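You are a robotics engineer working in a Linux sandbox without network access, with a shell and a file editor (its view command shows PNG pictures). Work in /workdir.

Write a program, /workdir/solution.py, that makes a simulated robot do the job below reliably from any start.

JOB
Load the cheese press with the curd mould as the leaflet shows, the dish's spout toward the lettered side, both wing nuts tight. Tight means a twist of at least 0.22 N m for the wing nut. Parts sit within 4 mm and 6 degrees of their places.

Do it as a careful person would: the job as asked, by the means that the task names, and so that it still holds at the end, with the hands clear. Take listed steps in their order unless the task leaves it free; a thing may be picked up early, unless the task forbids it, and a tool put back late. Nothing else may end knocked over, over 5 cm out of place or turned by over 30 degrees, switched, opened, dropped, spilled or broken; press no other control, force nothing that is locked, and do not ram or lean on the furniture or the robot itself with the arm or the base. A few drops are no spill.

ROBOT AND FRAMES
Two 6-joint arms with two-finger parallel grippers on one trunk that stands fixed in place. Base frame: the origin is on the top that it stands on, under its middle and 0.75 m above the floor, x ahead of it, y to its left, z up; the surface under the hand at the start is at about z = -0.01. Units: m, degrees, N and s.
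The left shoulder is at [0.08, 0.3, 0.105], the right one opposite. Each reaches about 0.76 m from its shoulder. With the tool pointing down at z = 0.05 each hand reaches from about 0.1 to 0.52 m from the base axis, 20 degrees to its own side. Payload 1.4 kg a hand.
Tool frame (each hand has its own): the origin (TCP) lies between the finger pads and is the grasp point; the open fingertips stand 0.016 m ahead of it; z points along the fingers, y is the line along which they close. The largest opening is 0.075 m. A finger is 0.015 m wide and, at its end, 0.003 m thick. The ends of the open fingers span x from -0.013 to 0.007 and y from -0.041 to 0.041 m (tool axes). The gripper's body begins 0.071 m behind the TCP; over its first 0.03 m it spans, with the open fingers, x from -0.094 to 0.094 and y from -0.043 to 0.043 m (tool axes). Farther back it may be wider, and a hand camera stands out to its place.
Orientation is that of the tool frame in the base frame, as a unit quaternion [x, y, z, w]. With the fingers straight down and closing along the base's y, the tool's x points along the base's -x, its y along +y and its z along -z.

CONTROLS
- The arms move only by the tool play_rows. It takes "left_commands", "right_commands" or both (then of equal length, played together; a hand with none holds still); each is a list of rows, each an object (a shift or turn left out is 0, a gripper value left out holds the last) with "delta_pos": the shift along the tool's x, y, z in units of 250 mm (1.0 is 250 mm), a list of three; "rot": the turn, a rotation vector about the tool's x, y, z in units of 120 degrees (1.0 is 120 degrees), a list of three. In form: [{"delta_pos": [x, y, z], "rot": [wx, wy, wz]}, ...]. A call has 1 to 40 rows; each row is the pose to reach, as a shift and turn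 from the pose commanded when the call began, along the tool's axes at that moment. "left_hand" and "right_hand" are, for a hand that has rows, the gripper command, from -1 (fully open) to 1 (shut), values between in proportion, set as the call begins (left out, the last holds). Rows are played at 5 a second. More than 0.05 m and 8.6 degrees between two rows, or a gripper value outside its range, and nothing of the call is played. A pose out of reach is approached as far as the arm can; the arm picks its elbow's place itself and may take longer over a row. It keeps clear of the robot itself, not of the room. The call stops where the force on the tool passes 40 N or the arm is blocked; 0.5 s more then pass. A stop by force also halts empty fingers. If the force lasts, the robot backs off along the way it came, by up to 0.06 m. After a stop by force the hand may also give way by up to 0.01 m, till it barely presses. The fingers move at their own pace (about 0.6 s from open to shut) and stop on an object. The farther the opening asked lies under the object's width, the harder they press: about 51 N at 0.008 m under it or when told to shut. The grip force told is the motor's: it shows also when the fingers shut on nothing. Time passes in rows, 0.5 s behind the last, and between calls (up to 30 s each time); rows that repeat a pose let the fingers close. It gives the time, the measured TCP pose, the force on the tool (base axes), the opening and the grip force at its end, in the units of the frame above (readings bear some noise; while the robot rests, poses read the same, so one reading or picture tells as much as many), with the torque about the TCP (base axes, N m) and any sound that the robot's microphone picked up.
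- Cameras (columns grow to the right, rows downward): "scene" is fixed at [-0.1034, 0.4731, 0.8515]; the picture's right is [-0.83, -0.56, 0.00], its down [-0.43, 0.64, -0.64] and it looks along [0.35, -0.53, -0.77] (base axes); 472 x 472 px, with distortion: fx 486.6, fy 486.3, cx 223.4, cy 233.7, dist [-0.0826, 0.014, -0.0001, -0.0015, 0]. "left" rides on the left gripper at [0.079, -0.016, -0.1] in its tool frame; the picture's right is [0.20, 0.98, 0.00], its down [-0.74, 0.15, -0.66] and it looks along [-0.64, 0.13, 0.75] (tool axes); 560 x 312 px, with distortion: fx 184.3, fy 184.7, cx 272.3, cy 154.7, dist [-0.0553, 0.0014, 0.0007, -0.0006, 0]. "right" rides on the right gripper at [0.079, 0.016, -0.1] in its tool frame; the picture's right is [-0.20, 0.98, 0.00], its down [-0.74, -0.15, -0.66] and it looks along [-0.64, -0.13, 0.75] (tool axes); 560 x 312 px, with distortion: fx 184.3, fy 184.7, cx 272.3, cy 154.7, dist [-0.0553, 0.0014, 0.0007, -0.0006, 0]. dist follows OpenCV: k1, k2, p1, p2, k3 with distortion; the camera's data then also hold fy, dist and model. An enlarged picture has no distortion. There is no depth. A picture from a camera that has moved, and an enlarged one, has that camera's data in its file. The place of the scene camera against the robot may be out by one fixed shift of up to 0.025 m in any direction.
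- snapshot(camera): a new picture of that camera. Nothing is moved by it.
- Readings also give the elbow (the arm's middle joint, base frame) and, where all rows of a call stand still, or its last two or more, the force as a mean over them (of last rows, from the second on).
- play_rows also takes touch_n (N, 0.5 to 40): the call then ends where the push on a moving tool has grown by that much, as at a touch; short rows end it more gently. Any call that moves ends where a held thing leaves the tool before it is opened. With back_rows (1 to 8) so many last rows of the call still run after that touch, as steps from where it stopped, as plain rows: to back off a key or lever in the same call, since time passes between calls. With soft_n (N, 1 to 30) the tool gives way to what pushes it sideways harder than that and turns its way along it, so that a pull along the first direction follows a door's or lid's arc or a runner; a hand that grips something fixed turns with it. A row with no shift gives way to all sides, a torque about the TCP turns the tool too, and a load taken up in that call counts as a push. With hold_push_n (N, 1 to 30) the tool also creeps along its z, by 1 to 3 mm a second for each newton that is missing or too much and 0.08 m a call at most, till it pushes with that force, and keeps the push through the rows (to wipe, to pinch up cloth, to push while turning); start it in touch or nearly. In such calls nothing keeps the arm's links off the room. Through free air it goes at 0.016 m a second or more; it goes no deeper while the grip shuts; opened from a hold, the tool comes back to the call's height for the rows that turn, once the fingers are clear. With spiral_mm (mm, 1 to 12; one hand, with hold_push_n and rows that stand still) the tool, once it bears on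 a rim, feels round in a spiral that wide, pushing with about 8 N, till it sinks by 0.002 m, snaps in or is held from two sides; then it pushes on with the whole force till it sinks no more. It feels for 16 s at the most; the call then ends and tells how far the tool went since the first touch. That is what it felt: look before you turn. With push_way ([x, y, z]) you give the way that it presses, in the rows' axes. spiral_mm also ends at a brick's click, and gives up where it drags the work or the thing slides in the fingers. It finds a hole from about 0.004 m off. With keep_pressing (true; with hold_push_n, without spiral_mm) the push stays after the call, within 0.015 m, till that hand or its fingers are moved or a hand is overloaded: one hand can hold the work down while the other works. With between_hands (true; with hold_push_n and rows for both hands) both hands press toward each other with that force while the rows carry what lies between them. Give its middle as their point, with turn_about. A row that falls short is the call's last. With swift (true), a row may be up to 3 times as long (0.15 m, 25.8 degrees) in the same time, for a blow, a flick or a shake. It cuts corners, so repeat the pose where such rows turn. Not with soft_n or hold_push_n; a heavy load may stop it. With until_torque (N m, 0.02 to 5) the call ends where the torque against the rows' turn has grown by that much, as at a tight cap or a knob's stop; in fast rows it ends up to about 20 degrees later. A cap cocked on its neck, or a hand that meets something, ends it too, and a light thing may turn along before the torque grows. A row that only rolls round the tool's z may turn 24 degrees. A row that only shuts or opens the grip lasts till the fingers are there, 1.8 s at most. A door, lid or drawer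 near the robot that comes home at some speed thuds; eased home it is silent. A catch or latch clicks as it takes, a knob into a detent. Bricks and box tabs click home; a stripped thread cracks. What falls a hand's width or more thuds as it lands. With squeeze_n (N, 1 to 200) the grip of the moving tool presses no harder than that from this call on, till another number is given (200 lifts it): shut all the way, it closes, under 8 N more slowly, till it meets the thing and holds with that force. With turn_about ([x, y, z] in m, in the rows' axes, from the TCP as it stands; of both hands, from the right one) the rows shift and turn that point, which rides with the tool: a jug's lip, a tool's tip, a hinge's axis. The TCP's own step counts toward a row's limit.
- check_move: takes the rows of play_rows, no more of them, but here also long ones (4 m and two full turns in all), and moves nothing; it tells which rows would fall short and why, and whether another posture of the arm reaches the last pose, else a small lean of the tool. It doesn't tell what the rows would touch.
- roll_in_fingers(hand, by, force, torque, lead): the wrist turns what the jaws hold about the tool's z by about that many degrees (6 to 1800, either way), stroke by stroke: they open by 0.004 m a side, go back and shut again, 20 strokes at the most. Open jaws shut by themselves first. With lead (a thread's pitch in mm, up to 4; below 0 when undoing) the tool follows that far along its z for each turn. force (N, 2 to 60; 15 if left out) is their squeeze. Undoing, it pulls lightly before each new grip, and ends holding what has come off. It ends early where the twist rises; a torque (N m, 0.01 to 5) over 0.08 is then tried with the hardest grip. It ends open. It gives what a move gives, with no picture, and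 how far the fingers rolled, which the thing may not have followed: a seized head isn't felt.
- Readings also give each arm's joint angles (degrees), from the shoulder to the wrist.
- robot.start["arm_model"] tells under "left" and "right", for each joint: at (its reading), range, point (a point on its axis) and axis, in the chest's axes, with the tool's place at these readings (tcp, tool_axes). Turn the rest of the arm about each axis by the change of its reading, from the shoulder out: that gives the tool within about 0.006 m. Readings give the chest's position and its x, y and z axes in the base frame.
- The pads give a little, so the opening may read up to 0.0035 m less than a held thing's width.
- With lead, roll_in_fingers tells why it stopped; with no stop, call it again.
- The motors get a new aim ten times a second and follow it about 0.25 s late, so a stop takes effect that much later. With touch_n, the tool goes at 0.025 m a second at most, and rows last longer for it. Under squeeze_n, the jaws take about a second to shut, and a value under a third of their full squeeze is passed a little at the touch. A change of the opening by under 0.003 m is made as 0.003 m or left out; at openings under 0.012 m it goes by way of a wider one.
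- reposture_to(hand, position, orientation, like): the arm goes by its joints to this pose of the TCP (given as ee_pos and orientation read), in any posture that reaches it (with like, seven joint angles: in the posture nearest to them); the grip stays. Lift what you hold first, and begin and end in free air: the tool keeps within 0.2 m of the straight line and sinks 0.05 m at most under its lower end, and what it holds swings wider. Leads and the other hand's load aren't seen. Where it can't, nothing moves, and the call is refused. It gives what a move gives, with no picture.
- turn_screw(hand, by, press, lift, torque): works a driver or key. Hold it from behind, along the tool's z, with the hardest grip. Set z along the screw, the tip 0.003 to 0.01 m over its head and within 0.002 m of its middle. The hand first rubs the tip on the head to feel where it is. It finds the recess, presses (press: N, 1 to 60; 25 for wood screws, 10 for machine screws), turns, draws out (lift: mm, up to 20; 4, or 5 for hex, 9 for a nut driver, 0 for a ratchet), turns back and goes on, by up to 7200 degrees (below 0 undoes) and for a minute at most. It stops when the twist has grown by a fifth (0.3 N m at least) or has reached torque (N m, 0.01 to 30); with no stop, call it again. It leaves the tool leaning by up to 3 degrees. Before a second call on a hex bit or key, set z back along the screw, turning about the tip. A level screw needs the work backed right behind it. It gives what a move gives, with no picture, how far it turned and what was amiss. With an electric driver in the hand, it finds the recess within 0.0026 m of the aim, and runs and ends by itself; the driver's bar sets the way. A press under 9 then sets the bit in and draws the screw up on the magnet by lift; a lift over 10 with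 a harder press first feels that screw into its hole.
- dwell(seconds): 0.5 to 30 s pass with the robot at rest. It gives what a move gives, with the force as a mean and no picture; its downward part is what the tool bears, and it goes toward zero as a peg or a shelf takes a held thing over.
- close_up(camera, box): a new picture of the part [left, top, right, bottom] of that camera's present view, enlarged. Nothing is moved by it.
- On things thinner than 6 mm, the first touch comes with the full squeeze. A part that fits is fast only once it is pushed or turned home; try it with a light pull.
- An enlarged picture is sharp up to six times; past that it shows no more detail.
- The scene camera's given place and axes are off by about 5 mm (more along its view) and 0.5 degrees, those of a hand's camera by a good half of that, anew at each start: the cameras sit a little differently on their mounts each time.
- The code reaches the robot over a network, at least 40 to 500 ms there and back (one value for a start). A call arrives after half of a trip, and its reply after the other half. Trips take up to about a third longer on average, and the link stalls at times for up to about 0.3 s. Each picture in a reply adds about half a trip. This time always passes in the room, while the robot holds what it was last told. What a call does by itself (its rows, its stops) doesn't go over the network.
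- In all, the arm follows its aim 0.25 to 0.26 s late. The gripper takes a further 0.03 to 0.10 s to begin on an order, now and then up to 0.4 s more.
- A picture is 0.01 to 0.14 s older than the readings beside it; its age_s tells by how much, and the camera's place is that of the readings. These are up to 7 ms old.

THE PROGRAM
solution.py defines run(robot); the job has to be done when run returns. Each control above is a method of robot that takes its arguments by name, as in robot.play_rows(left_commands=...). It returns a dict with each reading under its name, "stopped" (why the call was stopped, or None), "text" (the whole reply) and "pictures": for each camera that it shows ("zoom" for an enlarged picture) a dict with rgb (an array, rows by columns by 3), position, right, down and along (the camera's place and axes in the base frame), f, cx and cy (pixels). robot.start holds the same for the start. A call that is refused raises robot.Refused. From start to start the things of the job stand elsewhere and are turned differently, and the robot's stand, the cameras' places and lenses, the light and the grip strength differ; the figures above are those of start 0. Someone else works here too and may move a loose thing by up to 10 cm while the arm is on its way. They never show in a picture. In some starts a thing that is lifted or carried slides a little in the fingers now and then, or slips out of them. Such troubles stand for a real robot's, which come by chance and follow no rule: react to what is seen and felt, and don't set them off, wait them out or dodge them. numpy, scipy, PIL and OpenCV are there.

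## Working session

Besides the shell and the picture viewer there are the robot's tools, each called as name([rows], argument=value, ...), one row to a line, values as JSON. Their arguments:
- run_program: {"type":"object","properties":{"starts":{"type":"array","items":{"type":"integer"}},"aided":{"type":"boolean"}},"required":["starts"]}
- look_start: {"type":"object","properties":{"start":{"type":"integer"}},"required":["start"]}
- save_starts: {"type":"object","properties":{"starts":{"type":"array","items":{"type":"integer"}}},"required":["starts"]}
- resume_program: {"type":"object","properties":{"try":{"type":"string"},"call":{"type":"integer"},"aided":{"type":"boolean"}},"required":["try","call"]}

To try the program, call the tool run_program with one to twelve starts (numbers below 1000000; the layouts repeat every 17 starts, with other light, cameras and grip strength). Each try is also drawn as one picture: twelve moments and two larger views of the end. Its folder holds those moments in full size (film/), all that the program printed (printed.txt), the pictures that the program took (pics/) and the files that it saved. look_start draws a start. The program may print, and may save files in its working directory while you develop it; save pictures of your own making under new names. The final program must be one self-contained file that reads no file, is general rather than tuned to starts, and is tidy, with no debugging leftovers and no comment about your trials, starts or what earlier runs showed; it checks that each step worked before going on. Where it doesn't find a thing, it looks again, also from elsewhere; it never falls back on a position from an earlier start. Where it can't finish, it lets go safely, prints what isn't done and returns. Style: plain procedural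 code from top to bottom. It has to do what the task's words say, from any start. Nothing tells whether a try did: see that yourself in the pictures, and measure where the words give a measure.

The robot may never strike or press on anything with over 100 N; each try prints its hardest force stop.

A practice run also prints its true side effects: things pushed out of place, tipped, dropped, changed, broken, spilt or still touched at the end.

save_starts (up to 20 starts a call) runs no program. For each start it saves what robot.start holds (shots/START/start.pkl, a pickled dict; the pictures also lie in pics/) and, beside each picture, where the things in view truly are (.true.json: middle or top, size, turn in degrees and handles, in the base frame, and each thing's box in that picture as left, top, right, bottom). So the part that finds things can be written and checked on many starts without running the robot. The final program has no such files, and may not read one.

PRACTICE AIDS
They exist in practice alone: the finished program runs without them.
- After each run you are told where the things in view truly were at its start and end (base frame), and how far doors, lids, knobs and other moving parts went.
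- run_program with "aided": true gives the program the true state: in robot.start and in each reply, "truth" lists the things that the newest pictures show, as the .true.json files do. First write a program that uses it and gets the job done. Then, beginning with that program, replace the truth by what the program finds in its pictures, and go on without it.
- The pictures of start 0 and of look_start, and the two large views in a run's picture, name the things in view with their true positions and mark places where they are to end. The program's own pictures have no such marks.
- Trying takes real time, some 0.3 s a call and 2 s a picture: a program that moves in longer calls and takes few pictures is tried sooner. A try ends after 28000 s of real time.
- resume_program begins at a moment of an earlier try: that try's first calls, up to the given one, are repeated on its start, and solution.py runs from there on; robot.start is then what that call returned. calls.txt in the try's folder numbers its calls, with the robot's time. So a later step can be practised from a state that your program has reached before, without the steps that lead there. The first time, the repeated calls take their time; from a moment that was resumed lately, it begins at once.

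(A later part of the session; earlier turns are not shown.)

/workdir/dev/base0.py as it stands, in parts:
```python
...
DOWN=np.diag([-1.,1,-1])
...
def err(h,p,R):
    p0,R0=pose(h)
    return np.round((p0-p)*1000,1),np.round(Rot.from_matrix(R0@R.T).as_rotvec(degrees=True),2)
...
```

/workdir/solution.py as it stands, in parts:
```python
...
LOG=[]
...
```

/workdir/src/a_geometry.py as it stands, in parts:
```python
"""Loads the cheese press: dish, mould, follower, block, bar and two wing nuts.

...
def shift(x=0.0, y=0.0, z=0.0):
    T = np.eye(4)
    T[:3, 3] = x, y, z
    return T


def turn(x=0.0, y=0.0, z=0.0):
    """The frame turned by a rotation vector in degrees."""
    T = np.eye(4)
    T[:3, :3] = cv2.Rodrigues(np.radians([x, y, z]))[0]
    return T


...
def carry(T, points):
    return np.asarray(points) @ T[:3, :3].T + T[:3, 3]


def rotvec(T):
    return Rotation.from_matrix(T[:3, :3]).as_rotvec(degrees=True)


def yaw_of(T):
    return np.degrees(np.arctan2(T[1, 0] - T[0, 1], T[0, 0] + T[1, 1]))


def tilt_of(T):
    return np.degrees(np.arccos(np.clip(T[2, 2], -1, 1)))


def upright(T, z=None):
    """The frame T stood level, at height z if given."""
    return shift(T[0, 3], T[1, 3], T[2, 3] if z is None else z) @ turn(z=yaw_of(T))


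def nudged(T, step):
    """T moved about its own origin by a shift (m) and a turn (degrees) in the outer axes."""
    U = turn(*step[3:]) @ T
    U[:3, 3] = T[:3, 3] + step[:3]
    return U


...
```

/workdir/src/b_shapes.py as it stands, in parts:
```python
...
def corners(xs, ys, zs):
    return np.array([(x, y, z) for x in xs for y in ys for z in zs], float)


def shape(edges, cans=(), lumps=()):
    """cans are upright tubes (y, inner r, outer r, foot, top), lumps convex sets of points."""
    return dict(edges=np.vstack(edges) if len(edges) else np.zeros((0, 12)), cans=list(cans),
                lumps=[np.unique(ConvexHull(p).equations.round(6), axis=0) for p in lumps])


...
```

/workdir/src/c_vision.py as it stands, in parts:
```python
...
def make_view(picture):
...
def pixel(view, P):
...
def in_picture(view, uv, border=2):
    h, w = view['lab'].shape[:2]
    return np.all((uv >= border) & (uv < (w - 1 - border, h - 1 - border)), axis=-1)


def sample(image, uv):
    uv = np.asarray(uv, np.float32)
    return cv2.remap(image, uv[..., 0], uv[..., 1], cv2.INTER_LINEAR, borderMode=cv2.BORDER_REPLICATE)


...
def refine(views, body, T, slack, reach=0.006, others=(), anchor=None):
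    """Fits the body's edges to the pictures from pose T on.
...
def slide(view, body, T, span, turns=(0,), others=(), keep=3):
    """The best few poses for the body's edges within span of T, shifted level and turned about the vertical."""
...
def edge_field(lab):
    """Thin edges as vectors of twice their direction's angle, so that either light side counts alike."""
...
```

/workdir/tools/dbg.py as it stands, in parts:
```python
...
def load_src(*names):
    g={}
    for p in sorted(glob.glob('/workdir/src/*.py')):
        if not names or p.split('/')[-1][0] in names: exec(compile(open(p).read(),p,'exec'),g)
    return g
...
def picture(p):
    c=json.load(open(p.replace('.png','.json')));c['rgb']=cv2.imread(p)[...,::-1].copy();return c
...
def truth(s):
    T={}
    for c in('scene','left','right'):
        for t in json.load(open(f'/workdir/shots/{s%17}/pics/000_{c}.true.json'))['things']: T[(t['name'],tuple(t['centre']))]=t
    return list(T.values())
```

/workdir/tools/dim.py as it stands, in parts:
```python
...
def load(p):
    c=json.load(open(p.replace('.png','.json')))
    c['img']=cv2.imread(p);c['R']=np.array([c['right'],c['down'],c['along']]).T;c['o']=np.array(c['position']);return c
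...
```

View /tmp/a.png

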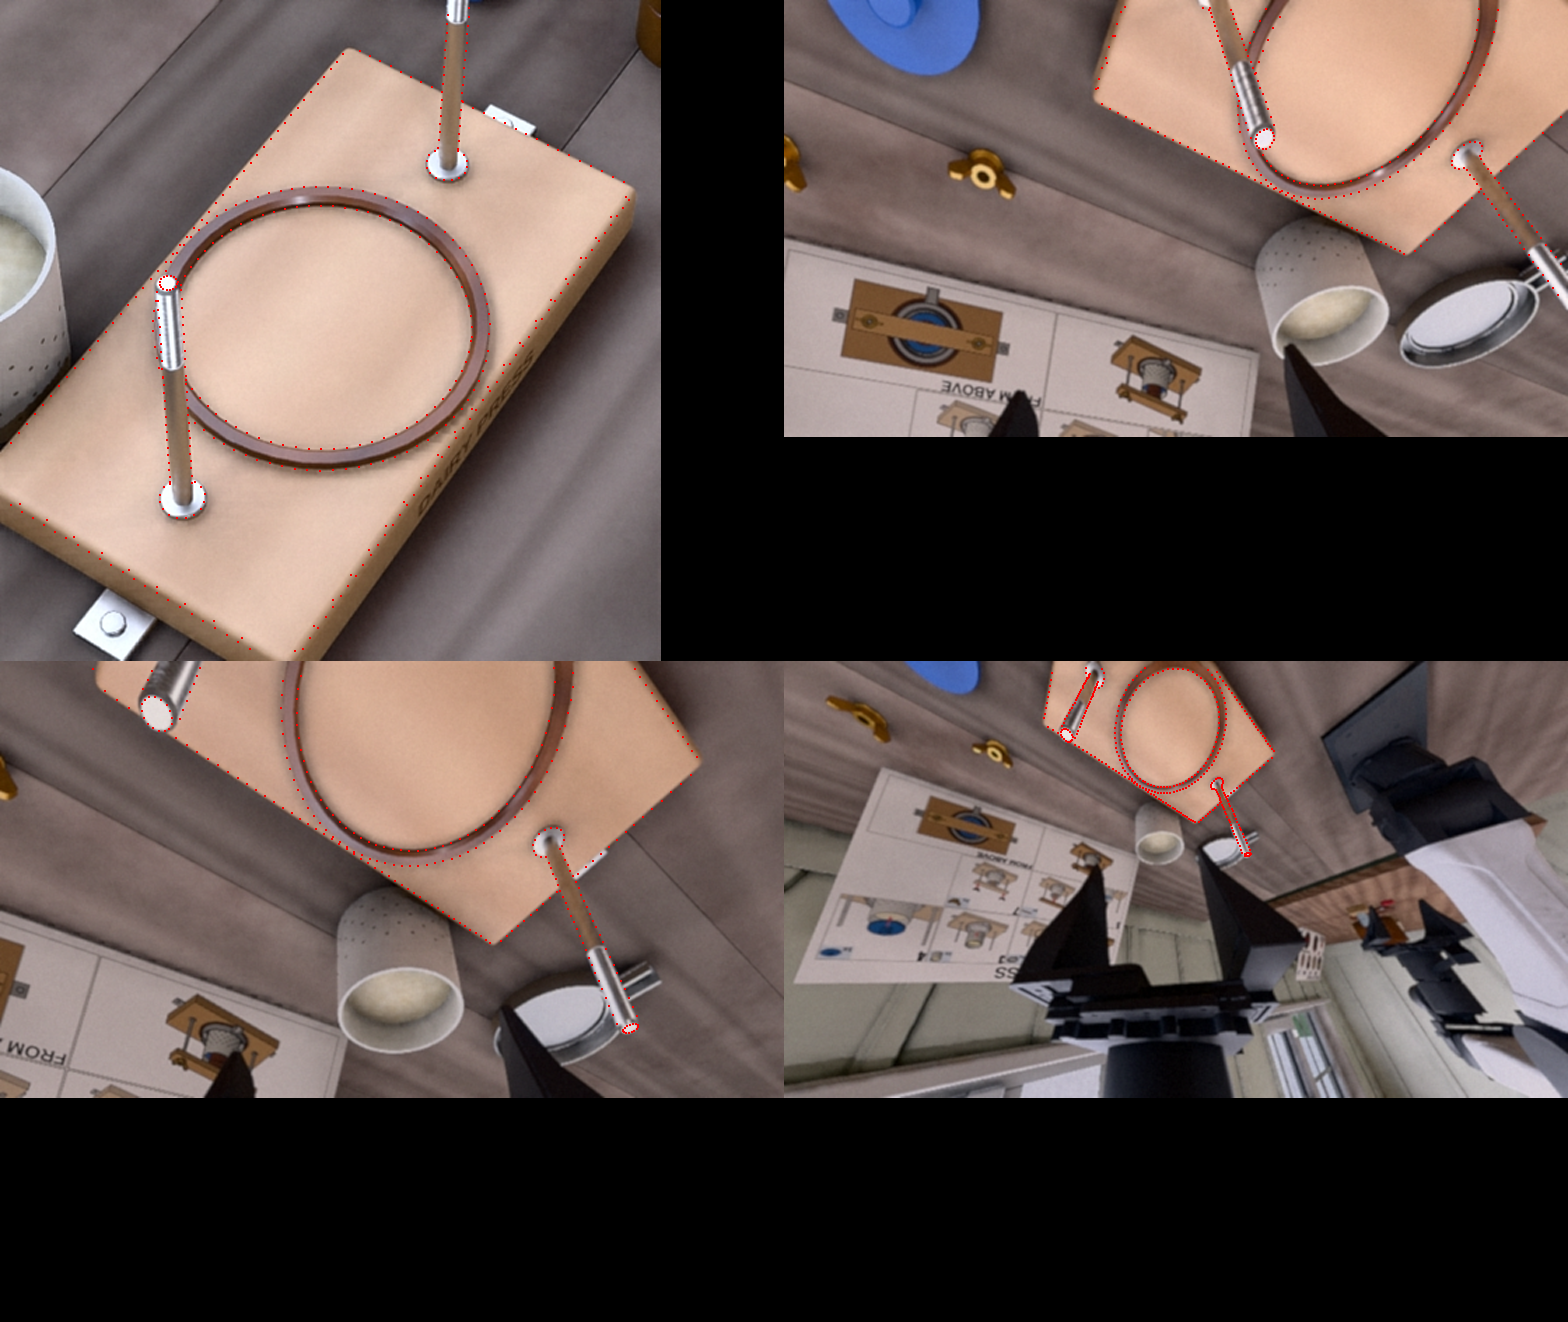

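```bash
cd /workdir; cat >> src/c_vision.py <<'E'
def plan_view(view, z, pitch):
    """The picture as seen from straight above, true for things at height z, and each cell's place."""
    X, Y = np.meshgrid(np.arange(-0.15, 0.80, pitch), np.arange(-0.92, 0.92, pitch))
    P = np.dstack([X, Y, np.full_like(X, z)])
    uv = pixel(view, P)
    seen = in_picture(view, uv) & (carry(inv(view['T']), P)[..., 2] > 0.03)
    scale = view['f'][0] / abs(view['T'][2, 3] - z)
    return sample(cv2.GaussianBlur(view['lab'], (0, 0), max(0.3, 0.25 * pitch * scale)), uv), seen, P


def likeness(kind, lab):
    """From 0 to 1, how well colours suit the part's top."""
    L, a, b = lab[..., 0], lab[..., 1], lab[..., 2]
    chroma = np.hypot(a, b)
    if kind == 'follower':
        return np.clip((-b - 10) / 12, 0, 1)
    if kind == 'nut':
        return np.clip((b - 16) / 16, 0, 1) * np.clip((b - a) / 12, 0, 1)
    if kind in ('dish', 'mould'):
        return np.clip((L - 25) / 25, 0, 1) * np.clip((38 - chroma) / 14, 0, 1) * np.clip((b + 25) / 10, 0, 1)
    if kind == 'block':
        return np.clip((a + b + 4) / 10, 0, 1)
    return np.clip((a + b - 2) / 12, 0, 1) * np.clip((L - 15) / 15, 0, 1)


# The height of each part's clearest level outline, and the turns that are searched.
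OUTLINES = dict(press=(0.030, range(-90, 90, 4)), dish=(0.020, [0]), mould=(0.080, [0]), follower=(0.008, [0]),
                block=(0.050, [0]), bar=(0.018, range(-90, 90, 3)), nut=(0.011, [0]))


def sightings(view, kind, table, count):
    """The likeliest places of a part anywhere on the table, as (score, pose), best first."""
    z, turns = OUTLINES[kind]
    pitch = 0.002 if kind in ('nut', 'block') else 0.003
    lab, seen, P = plan_view(view, table + z, pitch)
    colour = likeness(kind, lab).astype(np.float32)
    if kind == 'nut':
        yellow = np.where(seen, lab[..., 2] + 30 * colour, 0).astype(np.float32)
        spot = yellow - cv2.morphologyEx(yellow, cv2.MORPH_OPEN, np.ones((17, 17), np.uint8))
        best = cv2.GaussianBlur(spot, (0, 0), 3.5) / 40
        angle = np.zeros_like(best)
    else:
        field = cv2.GaussianBlur(edge_field(lab) * seen[..., None], (0, 0), 0.8).astype(np.float32)
        e = SHAPES[kind]['edges']
        e = e[(np.abs(e[:, 2] - z) < 0.0045) & (e[:, 5] == 0)]
        if kind == 'dish':
            e = e[np.hypot(e[:, 0], e[:, 1]) < 0.059]
        n = int(np.hypot(e[:, 0], e[:, 1]).max() / pitch) + 2
        best, angle = np.zeros(seen.shape, np.float32), np.zeros(seen.shape)
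        for a in turns:
            R = turn(z=a)
            cells = np.round(carry(R, e[:, :3]) / pitch).astype(int) + n
            across = 2 * (np.arctan2(e[:, 4], e[:, 3]) + np.radians(a + 90))
            score = 0
            for k, part in enumerate((np.cos(across), np.sin(across))):
                kernel = np.zeros((2 * n + 1, 2 * n + 1), np.float32)
                np.add.at(kernel, (cells[:, 1], cells[:, 0]), part / len(e))
                score = score + cv2.filter2D(field[..., k], -1, kernel, borderType=cv2.BORDER_CONSTANT)
            angle[score > best] = a
            best = np.maximum(best, score)
        best = 3 * best * (0.2 + 0.8 * cv2.blur(colour, (9, 9)))
    best = best * seen * (np.hypot(P[..., 0] - 0.06, np.abs(P[..., 1]) - 0.3) < 0.70)
    found = []
    for _ in range(count):
        k = np.unravel_index(np.argmax(best), best.shape)
        if best[k] <= 0:
            break
        found.append((float(best[k]), shift(P[k][0], P[k][1], table) @ turn(z=angle[k])))
        best[np.linalg.norm(P - P[k], axis=2) < 0.035] = 0
    return found


E
cat > /tmp/g.py <<'E'
import sys;sys.path.insert(0,'tools')
from dbg import *
import time
g=load_src();globals().update(g)
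N={'whey dish':'dish','curd mould':'mould','follower plate':'follower','pressure block':'block','press bar':'bar','wing nut':'nut'}
ims=[]
for s in range(17):
    v=make_view(picture(f'shots/{s}/pics/000_scene.png'));t=time.time()
    out=''
    tr=truth(s);items=[]
    for kind in OUTLINES:
        f=sightings(v,kind,-0.005,8)
        if kind=='press':
            T=f[0][1];out+='press %.2f/%.2f (%.3f,%.3f,%d)'%(f[0][0],f[1][0],T[0,3],T[1,3],yaw_of(T));items.append(('press',T));continue
        for th in tr:
            if N.get(th['name'])==kind:
                d=[np.linalg.norm(T[:2,3]-th['centre'][:2]) for _,T in f]
                k=int(np.argmin(d))
                out+=' | %s %s'%(kind[:4],'#%d %.2f'%(k,f[k][0]) if d[k]<.045 else '--  %.2f'%f[0][0])
    print(s,out,'%.1fs'%(time.time()-t))
E
python3 /tmp/g.py
```

```text
0 press 1.21/0.47 (0.207,-0.002,2) | dish #1 0.91 | moul --  0.85 | foll #0 1.26 | bloc #0 1.32 | bar #0 1.59 | nut #0 1.21 | nut #1 1.18 2.0s
1 press 1.07/0.60 (0.330,0.262,-6) | dish #0 1.26 | moul #1 1.20 | foll #0 0.32 | bloc #2 1.23 | bar #0 1.45 | nut #0 0.98 | nut --  0.98 1.9s
2 press 0.78/0.66 (0.303,0.109,6) | dish #2 0.75 | moul #1 1.15 | foll #0 0.68 | bloc #1 0.95 | bar --  0.95 | nut #1 1.30 | nut #0 1.34 1.9s
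3 press 0.51/0.48 (0.318,0.547,-25) | dish --  0.71 | moul #2 0.85 | foll #0 1.77 | bloc #1 1.11 | bar #0 1.55 | nut #1 1.12 | nut #0 1.21 2.0s
4 press 1.24/0.59 (0.318,-0.242,6) | dish #0 1.47 | moul #0 1.47 | foll #0 1.69 | bloc --  1.08 | bar #0 1.17 | nut #7 0.85 | nut --  1.06 2.1s
5 press 0.67/0.56 (0.300,0.298,-10) | dish #0 1.42 | moul #2 0.91 | foll #0 1.56 | bloc #0 1.29 | bar #0 1.63 | nut #0 1.12 | nut #1 1.00 2.1s
6 press 0.84/0.45 (0.288,-0.131,-2) | dish #0 1.34 | moul #4 0.70 | foll #0 0.98 | bloc #1 1.03 | bar --  0.64 | nut #1 1.09 | nut #0 1.27 2.0s
7 press 1.07/0.57 (0.300,-0.101,2) | dish #2 0.88 | moul #0 1.55 | foll #0 1.53 | bloc #1 0.94 | bar #0 1.49 | nut #0 1.08 | nut #2 1.00 2.0s
8 press 1.13/0.54 (0.276,0.109,-2) | dish #1 1.44 | moul #2 0.90 | foll #2 0.15 | bloc #0 1.45 | bar #2 1.06 | nut #0 1.33 | nut #1 1.31 2.0s
9 press 0.90/0.68 (0.306,0.124,6) | dish #4 0.73 | moul #1 1.08 | foll #0 1.70 | bloc #4 0.82 | bar #0 1.16 | nut #1 1.17 | nut #0 1.43 2.0s
10 press 1.19/0.69 (0.312,-0.035,-2) | dish #2 0.81 | moul #0 1.37 | foll #0 1.56 | bloc #0 1.20 | bar #0 1.50 | nut #0 0.90 | nut #1 0.83 2.0s
11 press 1.17/0.46 (0.294,0.019,-2) | dish #1 1.31 | moul #0 1.48 | foll #0 1.55 | bloc #0 1.47 | bar #0 0.88 | nut #0 0.99 | nut --  0.99 2.1s
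12 press 1.23/0.55 (0.297,0.061,-2) | dish #0 1.50 | moul #3 0.71 | foll #0 0.74 | bloc #0 1.40 | bar #0 1.39 | nut #0 1.15 2.0s
13 press 0.68/0.56 (0.048,0.862,-90) | dish #0 1.39 | moul #0 1.52 | foll #0 1.76 | bloc #1 1.09 | bar --  0.95 | nut #1 1.00 | nut #0 1.03 2.1s
14 press 0.83/0.55 (0.312,0.034,-2) | dish #0 1.53 | moul --  1.09 | foll #0 1.37 | bloc #0 1.52 | bar #0 1.45 | nut #0 1.28 | nut #1 1.21 2.2s
15 press 1.20/0.59 (0.312,0.079,-2) | dish #2 0.82 | moul #0 1.39 | foll #0 1.67 | bloc #0 1.54 | bar --  1.08 | nut #0 1.07 | nut #1 0.72 2.3s
16 press 1.13/0.65 (0.312,0.046,-2) | dish #1 1.42 | moul #4 0.66 | foll #0 1.70 | bloc #0 1.34 | bar #0 0.98 | nut #0 1.07 2.2s
```

```bash
cd /workdir; cat > src/d_kinematics.py <<'E'
# ---------------------------------------------------------------- the arms' reach

HANDS = ('left', 'right')
ARMS = {}


def learn_arms(start):
    """Takes the link lengths and joint ranges from the robot's own model."""
    for hand in HANDS:
        model = start['arm_model'][hand]
        point = np.array(model['point']) + start['chest position']
        tcp = np.array(model['tcp']) + start['chest position']
        axes, bend_axis = np.array(model['tool_axes']), np.array(model['axis'][5])
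        wrist = point[5] + bend_axis * ((point[6] - point[5]) @ bend_axis)
        fore = point[4] - point[3]
        ARMS[hand] = dict(
            foot=point[0, :2], shoulder=(np.linalg.norm(point[1, :2] - point[0, :2]), point[1, 2]),
            upper=np.linalg.norm(point[3] - point[1]), fore=np.linalg.norm(fore),
            crank=np.degrees(np.arctan2(np.hypot(*fore[:2]), fore[2])) - model['at'][1] - model['at'][3],
            link=np.linalg.norm(wrist - point[4]), wrist=axes @ (wrist - tcp),
            range=np.array(model['range'])[[0, 1, 3, 4, 5, 6]], side=1 if hand == 'left' else -1)


def joints(hand, T):
    """Joint angles for tool poses T (..., 4, 4), and the elbow's and the wrist's places."""
    arm = ARMS[hand]
    W = T[..., :3, :3] @ arm['wrist'] + T[..., :3, 3]
    away = W[..., :2] - arm['foot']
    radius = np.linalg.norm(away, axis=-1)
    out = np.concatenate([away / radius[..., None], 0 * W[..., :1]], -1)
    across = np.cross(UP, out)
    x, y, z = (T[..., :3, k] for k in range(3))
    pitch = np.arctan2(np.sum(z * out, -1), z[..., 2]) % (2 * np.pi)
    bend = np.arcsin(np.clip(np.sum(z * across, -1), -1, 1))
    roll = np.arctan2(np.sum(x * across, -1), np.sum(y * across, -1))
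    r = radius - arm['link'] * np.sin(pitch) - arm['shoulder'][0]
    h = W[..., 2] - arm['link'] * np.cos(pitch) - arm['shoulder'][1]
    a, b = arm['upper'], arm['fore']
    stretch = (r * r + h * h - a * a - b * b) / (2 * a * b)
    elbow = np.arccos(np.clip(stretch, -1, 1))
    lift = np.arctan2(r, h) - np.arctan2(b * np.sin(elbow), a + b * np.cos(elbow))
    side, crank = arm['side'], np.radians(arm['crank'])
    q = np.degrees(np.stack([-side * np.arctan2(out[..., 1], out[..., 0]), lift, elbow - crank,
                             pitch - lift - elbow + crank, np.pi / 2 + side * bend, -side * roll], -1))
    q[..., 2] -= 200 * np.maximum(stretch - 0.93, 0)
    foot = np.r_[arm['foot'], arm['shoulder'][1]]
    at_elbow = foot + out * (arm['shoulder'][0] + a * np.sin(lift))[..., None] + UP * (a * np.cos(lift))[..., None]
    at_wrist = foot + out * (arm['shoulder'][0] + r)[..., None] + UP * h[..., None]
    return q, at_elbow, at_wrist


def spare(hand, T):
    """By how many degrees each joint stays within its range at the tool poses T."""
    q = joints(hand, T)[0]
    low, high = ARMS[hand]['range'].T
    return np.minimum(q - low - (0, 0, 14, 0, 0, 0), high - q)


def bearing(hand, p):
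    d = np.asarray(p)[..., :2] - ARMS[hand]['foot']
    return np.degrees(np.arctan2(d[..., 1], d[..., 0]))


def leaned(hand, T, about=None, room=2.0):
    """T, tipped outward about a point as far as the wrist needs to reach it."""
    about = T[:3, 3] if about is None else about
    way = np.radians(bearing(hand, carry(T, ARMS[hand]['wrist'])))
    angles = np.radians(np.arange(0, 60.1, 0.5))
    tips = np.tile(np.eye(4), (len(angles), 1, 1))
    tips[:, :3, :3] = Rotation.from_rotvec(np.outer(angles, (np.sin(way), -np.cos(way), 0))).as_matrix()
    poses = shift(*about) @ tips @ shift(*-about) @ T
    return poses[np.argmax(np.minimum(spare(hand, poses)[:, 2:4].min(1), room))]


E
cat > /tmp/g.py <<'E'
import sys;sys.path.insert(0,'tools')
from dbg import *
g=load_src();globals().update(g)
L=pickle.load(open('runs/003_start0/log.pkl','rb'))
learn_arms(L[0][1]);print(ARMS)
for t,r,p in L:
    if t=='move':
      for h in HANDS:
        T=np.eye(4);T[:3,:3]=Rotation.from_quat(r[h+'_orientation']).as_matrix();T[:3,3]=r[h+'_ee_pos']
        q=joints(h,T)[0];print(h,q.round(1),(q-np.array(r[h+'_joint angles'])[[0,1,3,4,5,6]]).round(1))
for r in (.2,.25,.3,.33,.36,.39,.42):
    print(r,[float(180-tilt_of(leaned('left',shift(.06+r,.3,.185)@turn(z=a)@DOWN,room=1.5)).round(1)) for a in (0,45,70,90,110)])
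E
python3 /tmp/g.py | tail -22
```

```text
right [45.6  0.7 74.3 86.  92.1  4.7] [ 0.1 -0.   0.1  0.   0.1  0. ]
left [-73.   18.1  77.6  84.1  90.   -2.8] [ 0.   0.  -0.1  0.1  0.  -0.1]
right [45.5  0.3 74.2 85.1 92.   4.8] [-0.   0.  -0.  -0.  -0.   0.1]
left [-73.   18.1  77.6  84.1  90.   -2.8] [ 0.   0.  -0.1  0.1  0.  -0.1]
right [ 54.2   6.4  66.4  86.7 101.   30.8] [ 0.  -0.2  0.2 -0.1  0.1  0. ]
left [-73.   18.1  77.6  84.1  90.   -2.8] [ 0.   0.  -0.1  0.1  0.  -0.1]
right [ 54.7   6.8  66.1  87.  101.8  33.3] [-0.1  0.1 -0.1  0.  -0.   0.1]
left [-73.   18.1  77.6  84.1  90.   -2.8] [ 0.   0.  -0.1  0.1  0.  -0.1]
right [ 55.2   7.4  66.   87.1 102.3  34.8] [-0. -0. -0. -0. -0. -0.]
left [-73.   18.1  77.6  84.1  90.   -2.8] [ 0.   0.  -0.1  0.1  0.  -0.1]
right [59.4 12.5 66.5 81.  94.3 10.7] [-0.   0.1 -0.1  0.2 -0.  -0.1]
left [-73.   18.1  77.6  84.1  90.   -2.8] [ 0.   0.  -0.1  0.1  0.  -0.1]
right [59.5 12.6 68.3 79.5 93.1  8.6] [-0.   0.2 -0.2  0.1 -0.1 -0.1]
left [-73.   18.1  77.6  84.1  90.   -2.8] [ 0.   0.  -0.1  0.1  0.  -0.1]
right [59.5 12.4 68.8 78.9 93.2  8.7] [ 0.   0.   0.  -0.  -0.   0.1]
0.2 [4.0, 4.5, 5.0, 6.0, 7.0]
0.25 [3.5, 3.5, 3.0, 3.0, 3.5]
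0.3 [5.0, 4.5, 3.5, 3.0, 3.0]
0.33 [7.0, 6.0, 5.0, 4.0, 3.5]
0.36 [9.5, 8.0, 6.5, 5.5, 4.5]
0.39 [12.0, 10.5, 9.0, 7.5, 6.0]
0.42 [15.5, 13.5, 11.5, 10.0, 8.0]
```

```bash
cd /workdir; cat > dev/base1.py <<'E'
import pickle,time
np.set_printoptions(precision=4,suppress=True,linewidth=160)
NOW={};LOG=[]
def note(r,tag=''):
    NOW.update({k:v for k,v in r.items() if k!='pictures'})
    LOG.append((tag,dict(NOW),{c:{k:v for k,v in p.items() if k!='rgb'} for c,p in r.get('pictures',{}).items()}))
    return r
def pose(h):
    T=np.eye(4);T[:3,:3]=Rotation.from_quat(NOW[h+'_orientation']).as_matrix();T[:3,3]=NOW[h+'_ee_pos'];return T
def play(robot,h,Ts,tag='move',**kw):
    I=inv(pose(h))
    rows=[{'delta_pos':list((I@T)[:3,3]/.25),'rot':list(rotvec(I@T)/120)} for T in Ts]
    return note(robot.play_rows(**{h+'_commands':rows},**kw),tag)
def move(robot,h,B,lean=True,**kw):
    A=pose(h);g=gap(A,B)
    r0,r1=joints(h,A)[0][5],joints(h,B)[0][5]
    n=int(max(1,np.ceil(np.linalg.norm(g[:3])/.03),np.ceil(np.linalg.norm(g[3:])/6)))
    if abs(r1-r0)>100:
        mid=nudged(A,np.r_[g[:3]/2,0,0,0]);mid=shift(*mid[:3,3])@turn(z=bearing(h,mid[:3,3])+ARMS[h]['side']*(r0+r1)/2)@DOWN
        move(robot,h,leaned(h,mid));return move(robot,h,B,**kw)
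    Ts=[nudged(A,g*min(k,n)/n) for k in range(1,n+2)]
    if lean: Ts=[leaned(h,T,room=1.5) if k<n-1 else T for k,T in enumerate(Ts)]
    return play(robot,h,Ts,**kw)
def save():
    pickle.dump(LOG,open('log.pkl','wb'))
def zoom(robot,name,view,P,pad=6):
    uv=pixel(view,P);H,W=view['lab'].shape[:2]
    lo=np.clip(uv.min(0)-pad,0,(W-20,H-20));hi=np.clip(uv.max(0)+pad,lo+20,(W,H))
    return make_view(note(robot.close_up(camera=name,box=[int(v) for v in np.r_[lo,hi]]),'zoom')['pictures']['zoom'])
E
cat > dev/e3.py <<'E'
def run(robot):
    note(robot.start);learn_arms(robot.start)
    sc=make_view(robot.start['pictures']['scene'])
    B=sightings(sc,'press',-0.005,1)[0][1]
    rng=np.random.default_rng(1)
    box=np.vstack([corners((-.08,.08),(-.14,.14),(0.03,)),corners((0,),RODS,(.17,))])
    zoom(robot,'scene',sc,carry(B,box))
    for h in HANDS:
        if np.linalg.norm(B[:2,3]-ARMS[h]['foot'])>0.45: continue
        v0=make_view(robot.start['pictures'][h]);mount=inv(pose(h))@v0['T'] if h=='left' or True else None
        home=pose(h)
        move(robot,h,leaned(h,shift(*home[:2,3],0.22)@upright(home@DOWN,0)@shift()@inv(shift(*home[:2,3],0))@DOWN if False else shift(z=0.1)@home))
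        got=[]
        while len(got)<16:
            p=B[:3,3]+np.r_[rng.uniform(-.15,.08),rng.uniform(-.22,.22),rng.uniform(.215,.24)]
            T=leaned(h,shift(*p)@turn(z=bearing(h,p)+rng.uniform(-105,105))@turn(*rng.normal(0,4,2))@DOWN,room=4)
            if spare(h,T).min()<3 or 180-tilt_of(T)>25 or np.linalg.norm(p[:2]-ARMS[h]['foot'])<.2: continue
            v=dict(v0,T=T@mount)
            if in_picture(v,pixel(v,carry(B,box))).sum()<4 or not in_picture(v,pixel(v,B[:3,3])): continue
            got.append(T)
        got.sort(key=lambda T:joints(h,T)[0][5])
        for k,T in enumerate(got):
            r=move(robot,h,T);e0=gap(T,pose(h))
            r=move(robot,h,T)
            print(h,e0*[1e3,1e3,1e3,1,1,1],gap(T,pose(h))*[1e3,1e3,1e3,1,1,1],r['stopped'],[l for l in r['text'].split('\n') if 'reach' in l])
            v=dict(v0,T=pose(h)@mount)
            zoom(robot,h,v,carry(B,box),20)
            if k%3==0: zoom(robot,'scene',sc,carry(pose(h),corners((-.1,.1),(-.07,.07),(.02,-.2))))
        move(robot,h,leaned(h,shift(z=0.1)@home))
    save()
E
cat src/[a-d]_*.py dev/base1.py dev/e3.py > solution.py
```

```text
(no output)
```

run_program(starts=[11,4,12], aided=true)

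```text
start 11: the program ran to its end; ended at 127 s after 113 calls; force stops 0; side effects: none; picture: runs/005_start11/film.png
truly, at the start (base frame, m): whey dish middle [0.296, 0.28, 0.0], turned -126.0 degrees; curd mould middle [0.151, 0.051, 0.03], turned 113.0 degrees; follower plate middle [0.13, -0.117, 0.004], turned -88.0 degrees; pressure block middle [0.332, -0.166, 0.015], turned 48.0 degrees; press bar middle [0.465, -0.113, -0.001], turned 62.0 degrees; wing nut middle [0.208, -0.378, 0.002], turned -30.0 degrees; wing nut middle [0.265, -0.231, 0.002], turned 80.0 degrees; cheese press leaflet middle [0.662, 0.064, 0.123], turned -92.0 degrees
truly, at the end (base frame, m): whey dish middle [0.296, 0.28, 0.0], turned -126.0 degrees; curd mould middle [0.151, 0.051, 0.03], turned 113.0 degrees; follower plate middle [0.13, -0.117, 0.004], turned -88.0 degrees; pressure block middle [0.332, -0.166, 0.015], turned 48.0 degrees; press bar middle [0.465, -0.113, -0.001], turned 62.0 degrees; wing nut middle [0.208, -0.378, 0.002], turned -30.0 degrees; wing nut middle [0.265, -0.231, 0.002], turned 80.0 degrees; cheese press leaflet middle [0.662, 0.064, 0.123], turned -92.0 degrees
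-1.3184  9.4086 -2.0304 -1.096  -1.7066] [-1.5719  0.7816  0.7086  0.2055  0.1043  0.1488] None []
left [ 8.5245 -2.1078 -6.4587  1.3536 -0.7952  0.392 ] [-0.1755  0.2922  0.6413 -0.284   0.2802  0.2492] None []
left [-2.5268  5.3133  5.5677 -0.6208 -0.405  -0.1814] [ 0.9732 -0.5867 -0.2323 -0.342  -0.075   0.0409] None []
left [ 4.7052 -3.9449 -3.223   0.7262  0.4872  0.5509] [-0.6948  1.7551  0.377   0.5894  0.3634  0.2002] None []
left [-6.7249 -2.4809 -0.3123 -0.0667  1.4629 -1.157 ] [-1.5249 -0.3809 -1.5123  0.224   0.0767 -0.2318] None []
left [ 4.6689  2.6828  1.4023 -0.4343 -1.3286  0.5495] [ 0.8689 -0.3172  1.6023 -0.8008 -0.9676  0.7039] None []
right [ 3.7214 -5.4484  9.2361  0.3566 -1.4136 -1.3018] [ 0.9214 -0.8484  4.6361  0.2631 -0.6296  0.1356] None []
right [-1.211   5.8649 -4.1954 -0.8718 -0.3044  1.8983] [ 1.089   0.6649 -4.4954 -0.3263  0.4428 -0.2047] None []
right [-0.2541  7.2047  3.2879  1.1893  0.8215 -0.2993] [-0.7541  0.4047 -0.2121 -0.0681  0.4564 -0.3663] None []
right [ 4.0403 -3.7113  0.2543 -1.7377 -0.9239  0.692 ] [-1.4597 -1.7113 -0.9457 -0.3646  0.1947 -0.1813] None []
right [-3.5506 -3.4584  1.1876  1.4961  1.0097  0.2286] [ 1.7494  1.7416  1.7876  0.5808 -0.1105 -0.2868] None []
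right [-4.2958  0.9033  3.1882 -0.1449 -0.6927  0.7361] [-1.5958 -0.6967  1.7882 -0.2774 -0.3323 -0.2343] None []
right [ 9.943   1.9827 -3.6434 -1.5121  0.135  -0.7121] [-0.857  -0.2173 -0.1434  0.281  -0.1345 -0.2089] None []
right [-4.425   0.0092  8.3909  2.0347  0.4353  1.1534] [-0.425  -0.3908 -1.3091 -0.2957  0.1467 -0.7814] None []
right [ 5.2894  3.9253 -9.2285 -1.8911 -0.5732  0.0893] [ 0.5894  2.2253  0.2715 -0.0189  0.1772  0.1194] None []
right [-0.5366 -2.0005  4.208   0.8826  0.3186  0.2185] [-2.3366 -2.1005  0.908   0.2891  0.681  -0.3891] None []
right [-4.8172 -4.7683  3.6079 -0.432  -1.8494  0.2455] [ 1.3828  0.3317  0.3079  0.3646 -0.2567 -0.2594] None []
right [ 6.1416 15.3025 13.165   3.8274  0.06    0.3506] [ -0.4584  -3.9975 -17.035   -3.4428   1.4095  -0.2541] None []
right [-5.1207 -7.9436  2.7922 -1.0843  0.3253  0.6435] [-2.0207 -2.7436  4.0922  0.1443 -0.0252 -0.3597] None []
right [ 3.5403  5.9105 -3.3959  0.2763 -1.4342  0.0705] [ 0.6403 -0.6895 -1.6959 -0.3278  0.1425 -0.5259] None []
right [-3.0114 -5.4943  5.3758  0.8193 -0.0809  0.565 ] [-0.1114 -0.5943  0.4758  0.57    0.4199 -0.2116] None []
right [  4.4828   3.9041 -11.7627  -1.7321   0.3707  -0.3712] [-1.6172 -0.8959 -0.5627 -0.8389  0.1162 -0.1387] None []

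start 4: the program ran to its end; ended at 66 s after 58 calls; force stops 0; side effects: none; picture: runs/005_start4/film.png
truly, at the start (base frame, m): whey dish middle [0.278, 0.055, 0.007], turned -131.0 degrees; curd mould middle [0.167, -0.159, 0.037], turned -108.0 degrees; follower plate middle [0.471, -0.394, 0.011], turned 101.0 degrees; pressure block middle [0.163, -0.571, 0.022], turned 123.0 degrees; press bar middle [0.224, -0.468, 0.006], turned -5.0 degrees; wing nut middle [0.429, -0.191, 0.009], turned 112.0 degrees; wing nut middle [0.434, -0.576, 0.009], turned 146.0 degrees
truly, at the end (base frame, m): whey dish middle [0.278, 0.055, 0.007], turned -131.0 degrees; curd mould middle [0.167, -0.159, 0.037], turned -108.0 degrees; follower plate middle [0.471, -0.394, 0.011], turned 101.0 degrees; pressure block middle [0.163, -0.571, 0.022], turned 123.0 degrees; press bar middle [0.224, -0.468, 0.006], turned -5.0 degrees; wing nut middle [0.429, -0.191, 0.009], turned 112.0 degrees; wing nut middle [0.434, -0.576, 0.009], turned 146.0 degrees
right [-4.2747 -2.158   8.3607 -0.9354 -0.4115 -1.4352] [-3.2747  1.942   3.0607 -0.1101 -0.0109 -0.0518] None []
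right [-6.3249 -1.2809 -3.6123  0.413   0.8394  2.254 ] [ 0.2751  0.9191  0.6877  0.3028  0.0071 -0.192 ] None []
right [-0.1268  5.1133  1.4677  0.3924 -0.5028  0.7508] [ 0.3732  0.3133  1.8677 -0.0345 -0.5802 -0.3745] None []
right [ 7.0245 -6.7078 -0.0587 -0.696   0.2918 -0.9693] [-0.9755 -0.6078  0.3413 -0.3351 -0.0269  0.0578] None []
right [-3.0719  2.8816 -8.0914 -0.7886  1.5882  0.7599] [ 0.2281  0.4816  0.2086  0.4432 -0.3753 -0.499 ] None []
right [-0.1383 -3.8086  7.0201  0.9878 -0.9078  0.1074] [-0.0383  0.5914  1.6201  0.0873 -0.2047 -0.3134] None []
right [-2.4333  1.2289 -0.3242 -1.2123 -0.0974  0.8174] [-1.1333  0.1289  0.4758 -0.0564  0.1101 -0.085 ] None []
right [ 7.8749  3.1854  2.9873  1.3654  0.3063 -0.4399] [ 3.2749  2.8854 -1.4127 -0.0366  0.1102 -0.204 ] None []
right [-3.8882 -4.6    -1.2341 -0.1348 -0.1093  0.3286] [-0.9882  0.3     0.3659  0.1542 -0.2362  0.0804] None []
right [-1.1812 -1.5076  3.2693 -0.8183 -1.3189  0.1097] [-0.0812  0.4924  0.6693 -0.4248  0.0409 -0.0734] None []
right [ 2.3859  3.2538 -3.5774  0.4311  1.28    0.7039] [-1.1141  2.0538  1.1226  0.8181  0.6297 -0.4095] None []
right [ 2.9538 -4.7241 -0.0918 -0.3648 -0.2143 -0.4772] [ 0.0538 -0.0241 -0.7918 -0.1863 -0.034  -0.4425] None []
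right [ 1.1793  4.2564  1.4922  1.0383 -0.8295  0.5241] [-0.5207  2.1564  0.0922  0.3921 -0.3474 -0.0864] None []
right [-5.7172 -6.3959 -3.9627 -2.2317 -0.3594  0.567 ] [ 1.4828 -1.1959  0.3373  0.1142 -0.0037 -0.2272] None []
right [ 0.6548 -3.0895  0.7835  0.0912  0.4933 -0.9949] [ 0.4548 -0.0895  2.0835  0.2237  0.2571 -0.6443] None []
right [-1.9652  2.4898  0.6312 -0.2105  0.0032  0.1068] [-1.1652  1.1898  0.4312 -0.0593  0.0293  0.2232] None []

start 12: the program ran to its end; ended at 118 s after 113 calls; force stops 0; side effects: none; picture: runs/005_start12/film.png
truly, at the start (base frame, m): whey dish middle [0.257, 0.326, 0.005], turned -132.0 degrees; curd mould middle [0.432, 0.342, 0.035], turned -54.0 degrees; follower plate middle [0.221, -0.193, 0.009], turned 62.0 degrees; pressure block middle [0.469, -0.024, 0.02], turned -56.0 degrees; press bar middle [0.263, -0.34, 0.004], turned 14.0 degrees; wing nut middle [0.383, -0.253, 0.006], turned 179.0 degrees; cheese press leaflet middle [0.641, 0.103, 0.127], turned -94.0 degrees
truly, at the end (base frame, m): whey dish middle [0.257, 0.326, 0.005], turned -132.0 degrees; curd mould middle [0.432, 0.342, 0.035], turned -54.0 degrees; follower plate middle [0.221, -0.193, 0.009], turned 62.0 degrees; pressure block middle [0.469, -0.024, 0.02], turned -56.0 degrees; press bar middle [0.263, -0.34, 0.004], turned 14.0 degrees; wing nut middle [0.383, -0.253, 0.006], turned 179.0 degrees; cheese press leaflet middle [0.641, 0.103, 0.127], turned -94.0 degrees
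ft [-3.7719 -1.5184  0.3086 -0.8483 -0.3648 -1.1561] [-0.1719  1.5816  1.7086 -0.4425 -0.1775 -0.3899] None []
left [ 7.3245 -2.9078 -2.7587  1.4676 -1.1276  0.5765] [-1.8755  1.6922  1.0413  0.1176  0.4203  0.557 ] None []
left [-3.7268  8.2133  1.7677  0.4749  0.2323  0.0973] [0.3732 3.1133 0.0677 0.4621 0.2468 0.2086] None []
left [ 7.1052 -8.0449 -1.323  -0.6067 -0.3284  0.1368] [ 1.4052 -1.5449  0.777  -0.6817 -0.1863  0.1162] None []
left [-3.5249 -6.6809 -1.2123 -0.9823  0.6932 -1.3993] [-0.8249 -0.1809  0.0877 -0.2693 -0.2399 -0.1311] None []
left [ 3.9253  8.242   0.4607  0.1104 -0.0085  0.5642] [ 0.7253  1.542   1.0607 -0.244  -0.0001  0.5147] None []
right [ 0.7214 -3.0484 12.2361  0.7951 -1.3726 -1.398 ] [-2.2786  0.6516  5.7361  0.2934 -0.1471  0.5755] None []
right [-1.611   0.4649 -4.6954 -1.4218 -0.0656  1.525 ] [-1.211   0.6649 -2.0954 -0.2894  0.3633 -0.0359] None []
right [ 5.9459  9.4047 -2.3121  1.4376  0.4063  0.0455] [ 0.3459  0.6047  0.1879  0.0457  0.0188 -0.3823] None []
right [-0.0597 -2.4113  2.7543 -1.0347 -1.1052  0.3425] [-2.6597 -2.7113 -0.9457 -0.6446  0.4556 -0.2062] None []
right [-1.7506 -4.1584  0.2876  0.637   1.3557 -0.0728] [ 0.6494  1.1416  0.9876  0.4121 -0.2516 -0.3894] None []
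right [ 0.1042  2.5033  3.5882  0.2857 -0.9648  0.9998] [ 1.1042  0.8033  3.3882  0.296  -0.5094 -0.4601] None []
right [ 7.143   4.8827 -5.4434 -1.0185 -0.0228 -0.4195] [ 0.043  -1.4173  0.5566  0.204   0.342  -0.4023] None []
right [-9.325  -7.8908  2.5909  0.0502  1.149   1.073 ] [-1.425   2.3092  1.7909  0.4739 -0.1336 -0.1382] None []
right [ 6.8894  4.1253 -6.5285 -0.7982 -1.1516 -0.4395] [-0.2106  1.5253 -0.0285  0.2156 -0.1566 -0.0894] None []
right [ 0.7634 -1.2005  1.308   0.2417  0.3119  0.3042] [-0.1366 -0.0005  1.208   0.4243  0.458  -0.1311] None []
right [-10.1172  -8.0683   1.8079  -1.5817  -0.1489   0.0601] [ 1.0828  1.9317  1.2079  0.3516 -0.04   -0.181 ] None []
right [2.5793 1.2564 6.8922 1.8976 0.3073 0.3149] [ 3.1793 -0.6436 -2.9078 -0.5099  0.2481 -0.3678] None []
right [-1.7433  8.6034  3.5517  0.3849 -0.6405  0.4475] [ 2.3567 -1.6966 -0.6483 -0.1744 -0.3251 -1.1535] None []
right [ -3.3597 -10.9895  -6.7959  -1.846    0.5575  -0.2726] [-0.3597 -0.8895  2.3041  0.0842  0.2187 -0.2261] None []
right [-4.6474  0.3374  1.3365  0.3452  1.072   1.5136] [ 0.5526 -0.0626  2.2365  0.3559 -0.3479 -0.1876] None []
right [ 0.0828  0.8041  0.7373 -0.6419 -1.435  -0.0495] [-0.7172  1.8041  2.3373  0.4464 -0.0758 -0.0489] None []
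```

```bash
cd /workdir; cat > /tmp/g.py <<'E'
import sys;sys.path.insert(0,'tools')
from dbg import *
g=load_src();globals().update(g)
def P(r,h):
    T=np.eye(4);T[:3,:3]=Rotation.from_quat(r[h+'_orientation']).as_matrix();T[:3,3]=r[h+'_ee_pos'];return T
out={}
for s in (11,4,12):
    D=f'runs/005_start{s}/';L=pickle.load(open(D+'log.pkl','rb'));learn_arms(L[0][1])
    sc=make_view(picture(D+'pics/000_scene.png'));B=sightings(sc,'press',-0.005,1)[0][1]
    files=sorted(glob.glob(D+'pics/*_zoom.png'));Z=[(r,p['zoom']) for t,r,p in L if t=='zoom']
    v=make_view(picture(files[0]));B,sh,_=refine([v],SHAPES['press'],B,np.r_[.03,.03,.003,.5,.5,10],0.01);print(s,B[:3,3],rotvec(B),sh)
    rows=[];grip=[]
    for f,(r,p) in zip(files,Z):
        v=make_view(picture(f))
        if v['T'][2,3]>.6: grip.append((f,r));continue
        h=min(HANDS,key=lambda h:np.linalg.norm(P(r,h)[:3,3]-v['T'][:3,3]))
        c=slide(v,SHAPES['press'],B,.045,(-5,0,5))
        T,sh,info=max([refine([v],SHAPES['press'],U,np.r_[.03,.03,.02,5,5,10],0.015) for U in c],key=lambda x:x[1])
        T,sh,info=refine([v],SHAPES['press'],T,np.r_[.03,.03,.02,5,5,10],0.005)
        rows.append(dict(h=h,tool=P(r,h),cam=v['T'],seen=T,share=sh,info=info,q=r[h+'_joint angles'],f=f))
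        true=B@inv(T)@P(r,h);e=gap(P(r,h),true);et=inv(P(r,h))@true
        print(h,'%.2f'%sh,np.round(r[h+'_joint angles'])[[0,1,3,4,5,6]],(e*[1e3,1e3,1e3,1,1,1]).round(1),rotvec(et).round(1))
    out[s]=(B,rows,grip)
pickle.dump(out,open('/tmp/err.pkl','wb'))
E
python3 /tmp/g.py > /tmp/o.txt; head -50 /tmp/o.txt
```

```text
11 [ 0.3014  0.0228 -0.0143] [-0.5026 -0.2608 -0.2342] 0.6370362561516056
left 0.63 [ 57.  22.  56.  84.  92. -93.] [  7.2  22.8 -15.8   5.1   2.4   1.5] [ 5.6  1.  -0.9]
left 0.71 [ 41.  -7.  86.  84.  91. -65.] [  0.5  19.  -16.9   3.3   3.8   1.3] [ 4.5  2.5 -1.1]
left 0.65 [ 43.   9.  71.  83.  90. -58.] [  1.7  24.6 -18.    2.6   4.1   1.6] [ 4.2  2.2 -1.8]
left 0.60 [ 36.  15.  65.  84.  91. -41.] [ -2.   19.  -17.8   1.9   4.4   1.3] [ 3.6  3.1 -1.4]
left 0.59 [ 46. -11.  92.  84.  90.  -8.] [  0.3  21.3 -12.4   4.    3.8   1.7] [ 0.2  5.5 -1.6]
left 0.67 [ 39.  12.  69.  84. 100.  -6.] [ -2.1  15.7 -12.1   3.1   4.1   1.2] [ 0.3  5.2 -0.3]
left 0.64 [74. 10. 70. 84. 90. -4.] [ 11.   27.  -13.5   6.2   1.    1.9] [-0.8  6.3 -1.7]
left 0.68 [29.  0. 82. 84. 87.  6.] [ -4.4  12.8 -11.9   2.7   4.6   1.2] [-0.9  5.2 -1.5]
left 0.69 [34. -2. 83. 85. 90. 21.] [ -1.9  15.5 -13.1   2.8   4.5   1.5] [-2.1  4.9 -1.5]
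left 0.63 [62. -6. 86. 83. 92. 22.] [  3.5  22.8 -12.9   5.3   2.7   1.5] [-2.8  5.3 -1.2]
left 0.70 [56. 23. 52. 84. 94. 22.] [  2.4  19.8 -15.2   5.1   3.    1.3] [-3.   5.2 -0.7]
left 0.65 [51. 19. 62. 84. 86. 26.] [  1.2  19.1 -13.    5.    3.3   1.4] [-3.4  4.9 -1.6]
left 0.70 [51. 25. 50. 83. 86. 28.] [  2.2  19.2 -15.7   5.1   3.4   1.5] [-3.7  4.8 -1.7]
left 0.66 [66. 16. 64. 84. 85. 29.] [  7.6  23.7 -14.8   6.1   1.9   1.8] [-4.1  4.8 -2.1]
left 0.64 [50.  6. 78. 84. 92. 33.] [  1.9  18.4 -10.2   4.6   4.    1.2] [-3.4  5.  -1. ]
left 0.59 [ 61. -16.  95.  83.  93.  63.] [  5.   22.8 -16.6   4.9   2.4   1.7] [-5.3  1.7 -1.2]
right 0.62 [ 62.  23.  57.  84.  91. -89.] [  7.3 -10.6 -16.3  -5.1   1.7   2.5] [-5.2  0.3 -2.7]
right 0.59 [ 46.  26.  53.  83.  88. -61.] [  1.1  -8.7 -16.5  -3.6   2.8   2.7] [-4.2  1.9 -2.5]
right 0.52 [ 64.  -5.  85.  84.  91. -44.] [  6.4 -12.2 -14.2  -4.4   2.    2.5] [-3.8  3.1 -2.5]
right 0.61 [ 41. -12.  90.  84.  83. -39.] [  0.2  -7.  -13.8  -3.    2.5   2.9] [-3.   3.  -2.4]
right 0.61 [ 73.   2.  79.  83.  90. -22.] [  7.6 -14.7 -13.7  -5.    1.2   2.5] [-2.3  4.6 -2.5]
right 0.64 [43.  8. 74. 84. 91.  5.] [-2.6 -9.8 -9.7 -3.1  3.   2.8] [-0.   4.3 -2.9]
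right 0.61 [55. -0. 82. 83. 84. 15.] [  2.7 -12.6  -8.5  -4.2   2.7   2.4] [ 1.   5.2 -1.9]
right 0.59 [71. 19. 61. 84. 94. 47.] [  4.7 -14.2 -15.7  -5.4   1.2   2.3] [ 3.8  3.6 -2.8]
right 0.67 [51. 17. 63. 84. 90. 55.] [ -1.3 -10.6 -15.   -4.1   2.4   2.9] [ 3.7  2.8 -3. ]
right 0.67 [44. 11. 68. 84. 90. 57.] [ -2.   -9.6 -13.3  -3.3   3.    2.7] [ 3.4  2.8 -2.7]
right 0.63 [42. 29. 48. 83. 88. 63.] [ -2.6  -7.4 -14.6  -3.9   2.8   2.7] [ 4.3  2.2 -2.8]
right 0.60 [65. 36. 41. 85. 93. 66.] [  4.8 -14.2 -19.4  -5.2   1.7   2.5] [ 4.8  2.2 -2.9]
right 0.55 [70. 26. 52. 84. 93. 73.] [  2.8 -13.6 -18.7  -5.4   1.2   3. ] [ 5.   1.8 -3.3]
right 0.65 [58. -1. 87. 84. 92. 80.] [ -0.4 -12.2 -13.5  -4.1   2.1   2.9] [ 4.5  0.9 -3. ]
right 0.66 [47. 35. 39. 82. 91. 87.] [ -0.7  -8.8 -19.   -4.2   2.4   2.9] [ 4.7  0.4 -3.2]
right 0.60 [51. 30. 46. 84. 89. 92.] [  0.4  -9.9 -18.6  -4.4   2.2   2.7] [ 4.8 -0.3 -2.8]
4 [ 0.317  -0.2447 -0.007 ] [ 0.4107 -0.2593  6.1123] 0.5994824146967594
right 0.46 [-28. -10.  92.  85.  85. -92.] [-10.5   6.   -8.9  -0.2  -0.7  -0.2] [ 0.7 -0.   0.1]
right 0.68 [ 30. -10.  93.  84.  88. -32.] [-9.  11.4 -5.6  0.2 -1.4  0.1] [ 1.1 -0.9 -0.3]
right 0.72 [  8.  -6.  86.  84.  94. -25.] [-8.1  7.9 -5.2  0.5 -1.3  0.6] [ 0.1 -1.5 -0.3]
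right 0.65 [ 17.  -9.  92.  84.  94. -23.] [-7.3  8.  -5.5  0.4 -1.2  0.1] [ 0.5 -1.2  0. ]
right 0.73 [  3. -10.  88.  84.  86. -21.] [-7.5  6.7 -5.3  0.2 -1.4  0.5] [ 0.2 -1.4 -0.5]
right 0.69 [44. -2. 84. 84. 90.  9.] [-7.5 12.2 -6.5  0.4 -1.4  0.1] [ 0.5 -1.4 -0.2]
right 0.72 [10.  1. 82. 84. 87. 17.] [-7.7  5.8 -5.7  0.2 -1.7  0.6] [-0.6 -1.6 -0.7]
right 0.68 [53. -7. 90. 83. 88. 21.] [-7.2 14.  -8.5  0.3 -1.4 -0. ] [ 0.5 -1.4 -0.3]
right 0.68 [60.  2. 78. 83. 90. 30.] [-8.2 13.9 -6.1  0.6 -1.4  0.2] [ 0.1 -1.5 -0.4]
right 0.67 [21. 17. 62. 84. 89. 42.] [-7.3  6.6 -5.8  0.  -1.8  0.6] [-0.8 -1.5 -0.7]
right 0.65 [18.  7. 74. 84. 89. 59.] [ -9.8   8.2 -10.1  -0.8  -2.4   0.6] [-1.1 -2.2 -1. ]
right 0.57 [29.  4. 77. 84. 89. 66.] [ -9.2   8.4 -11.4  -0.8  -2.9   0.1] [-1.2 -2.7 -0.7]
right 0.52 [ 39. -22. 102.  83.  93.  69.] [-6.   8.3 -6.9  0.5 -1.8  0.1] [-1.4 -1.3 -0.3]
right 0.65 [15. -2. 84. 84. 89. 89.] [-11.2   6.9 -10.2  -1.2  -2.6   0.5] [-2.2 -1.7 -1. ]
right 0.46 [37.  0. 84. 84. 87. 92.] [-7.8  4.3 -9.8  0.2 -2.5  0. ] [-2.2 -1.2 -0.4]
right 0.50 [30.  4. 78. 84. 87. 91.] [-9.9  5.4 -8.3  0.1 -2.6  0.1] [-2.3 -1.1 -0.5]
```

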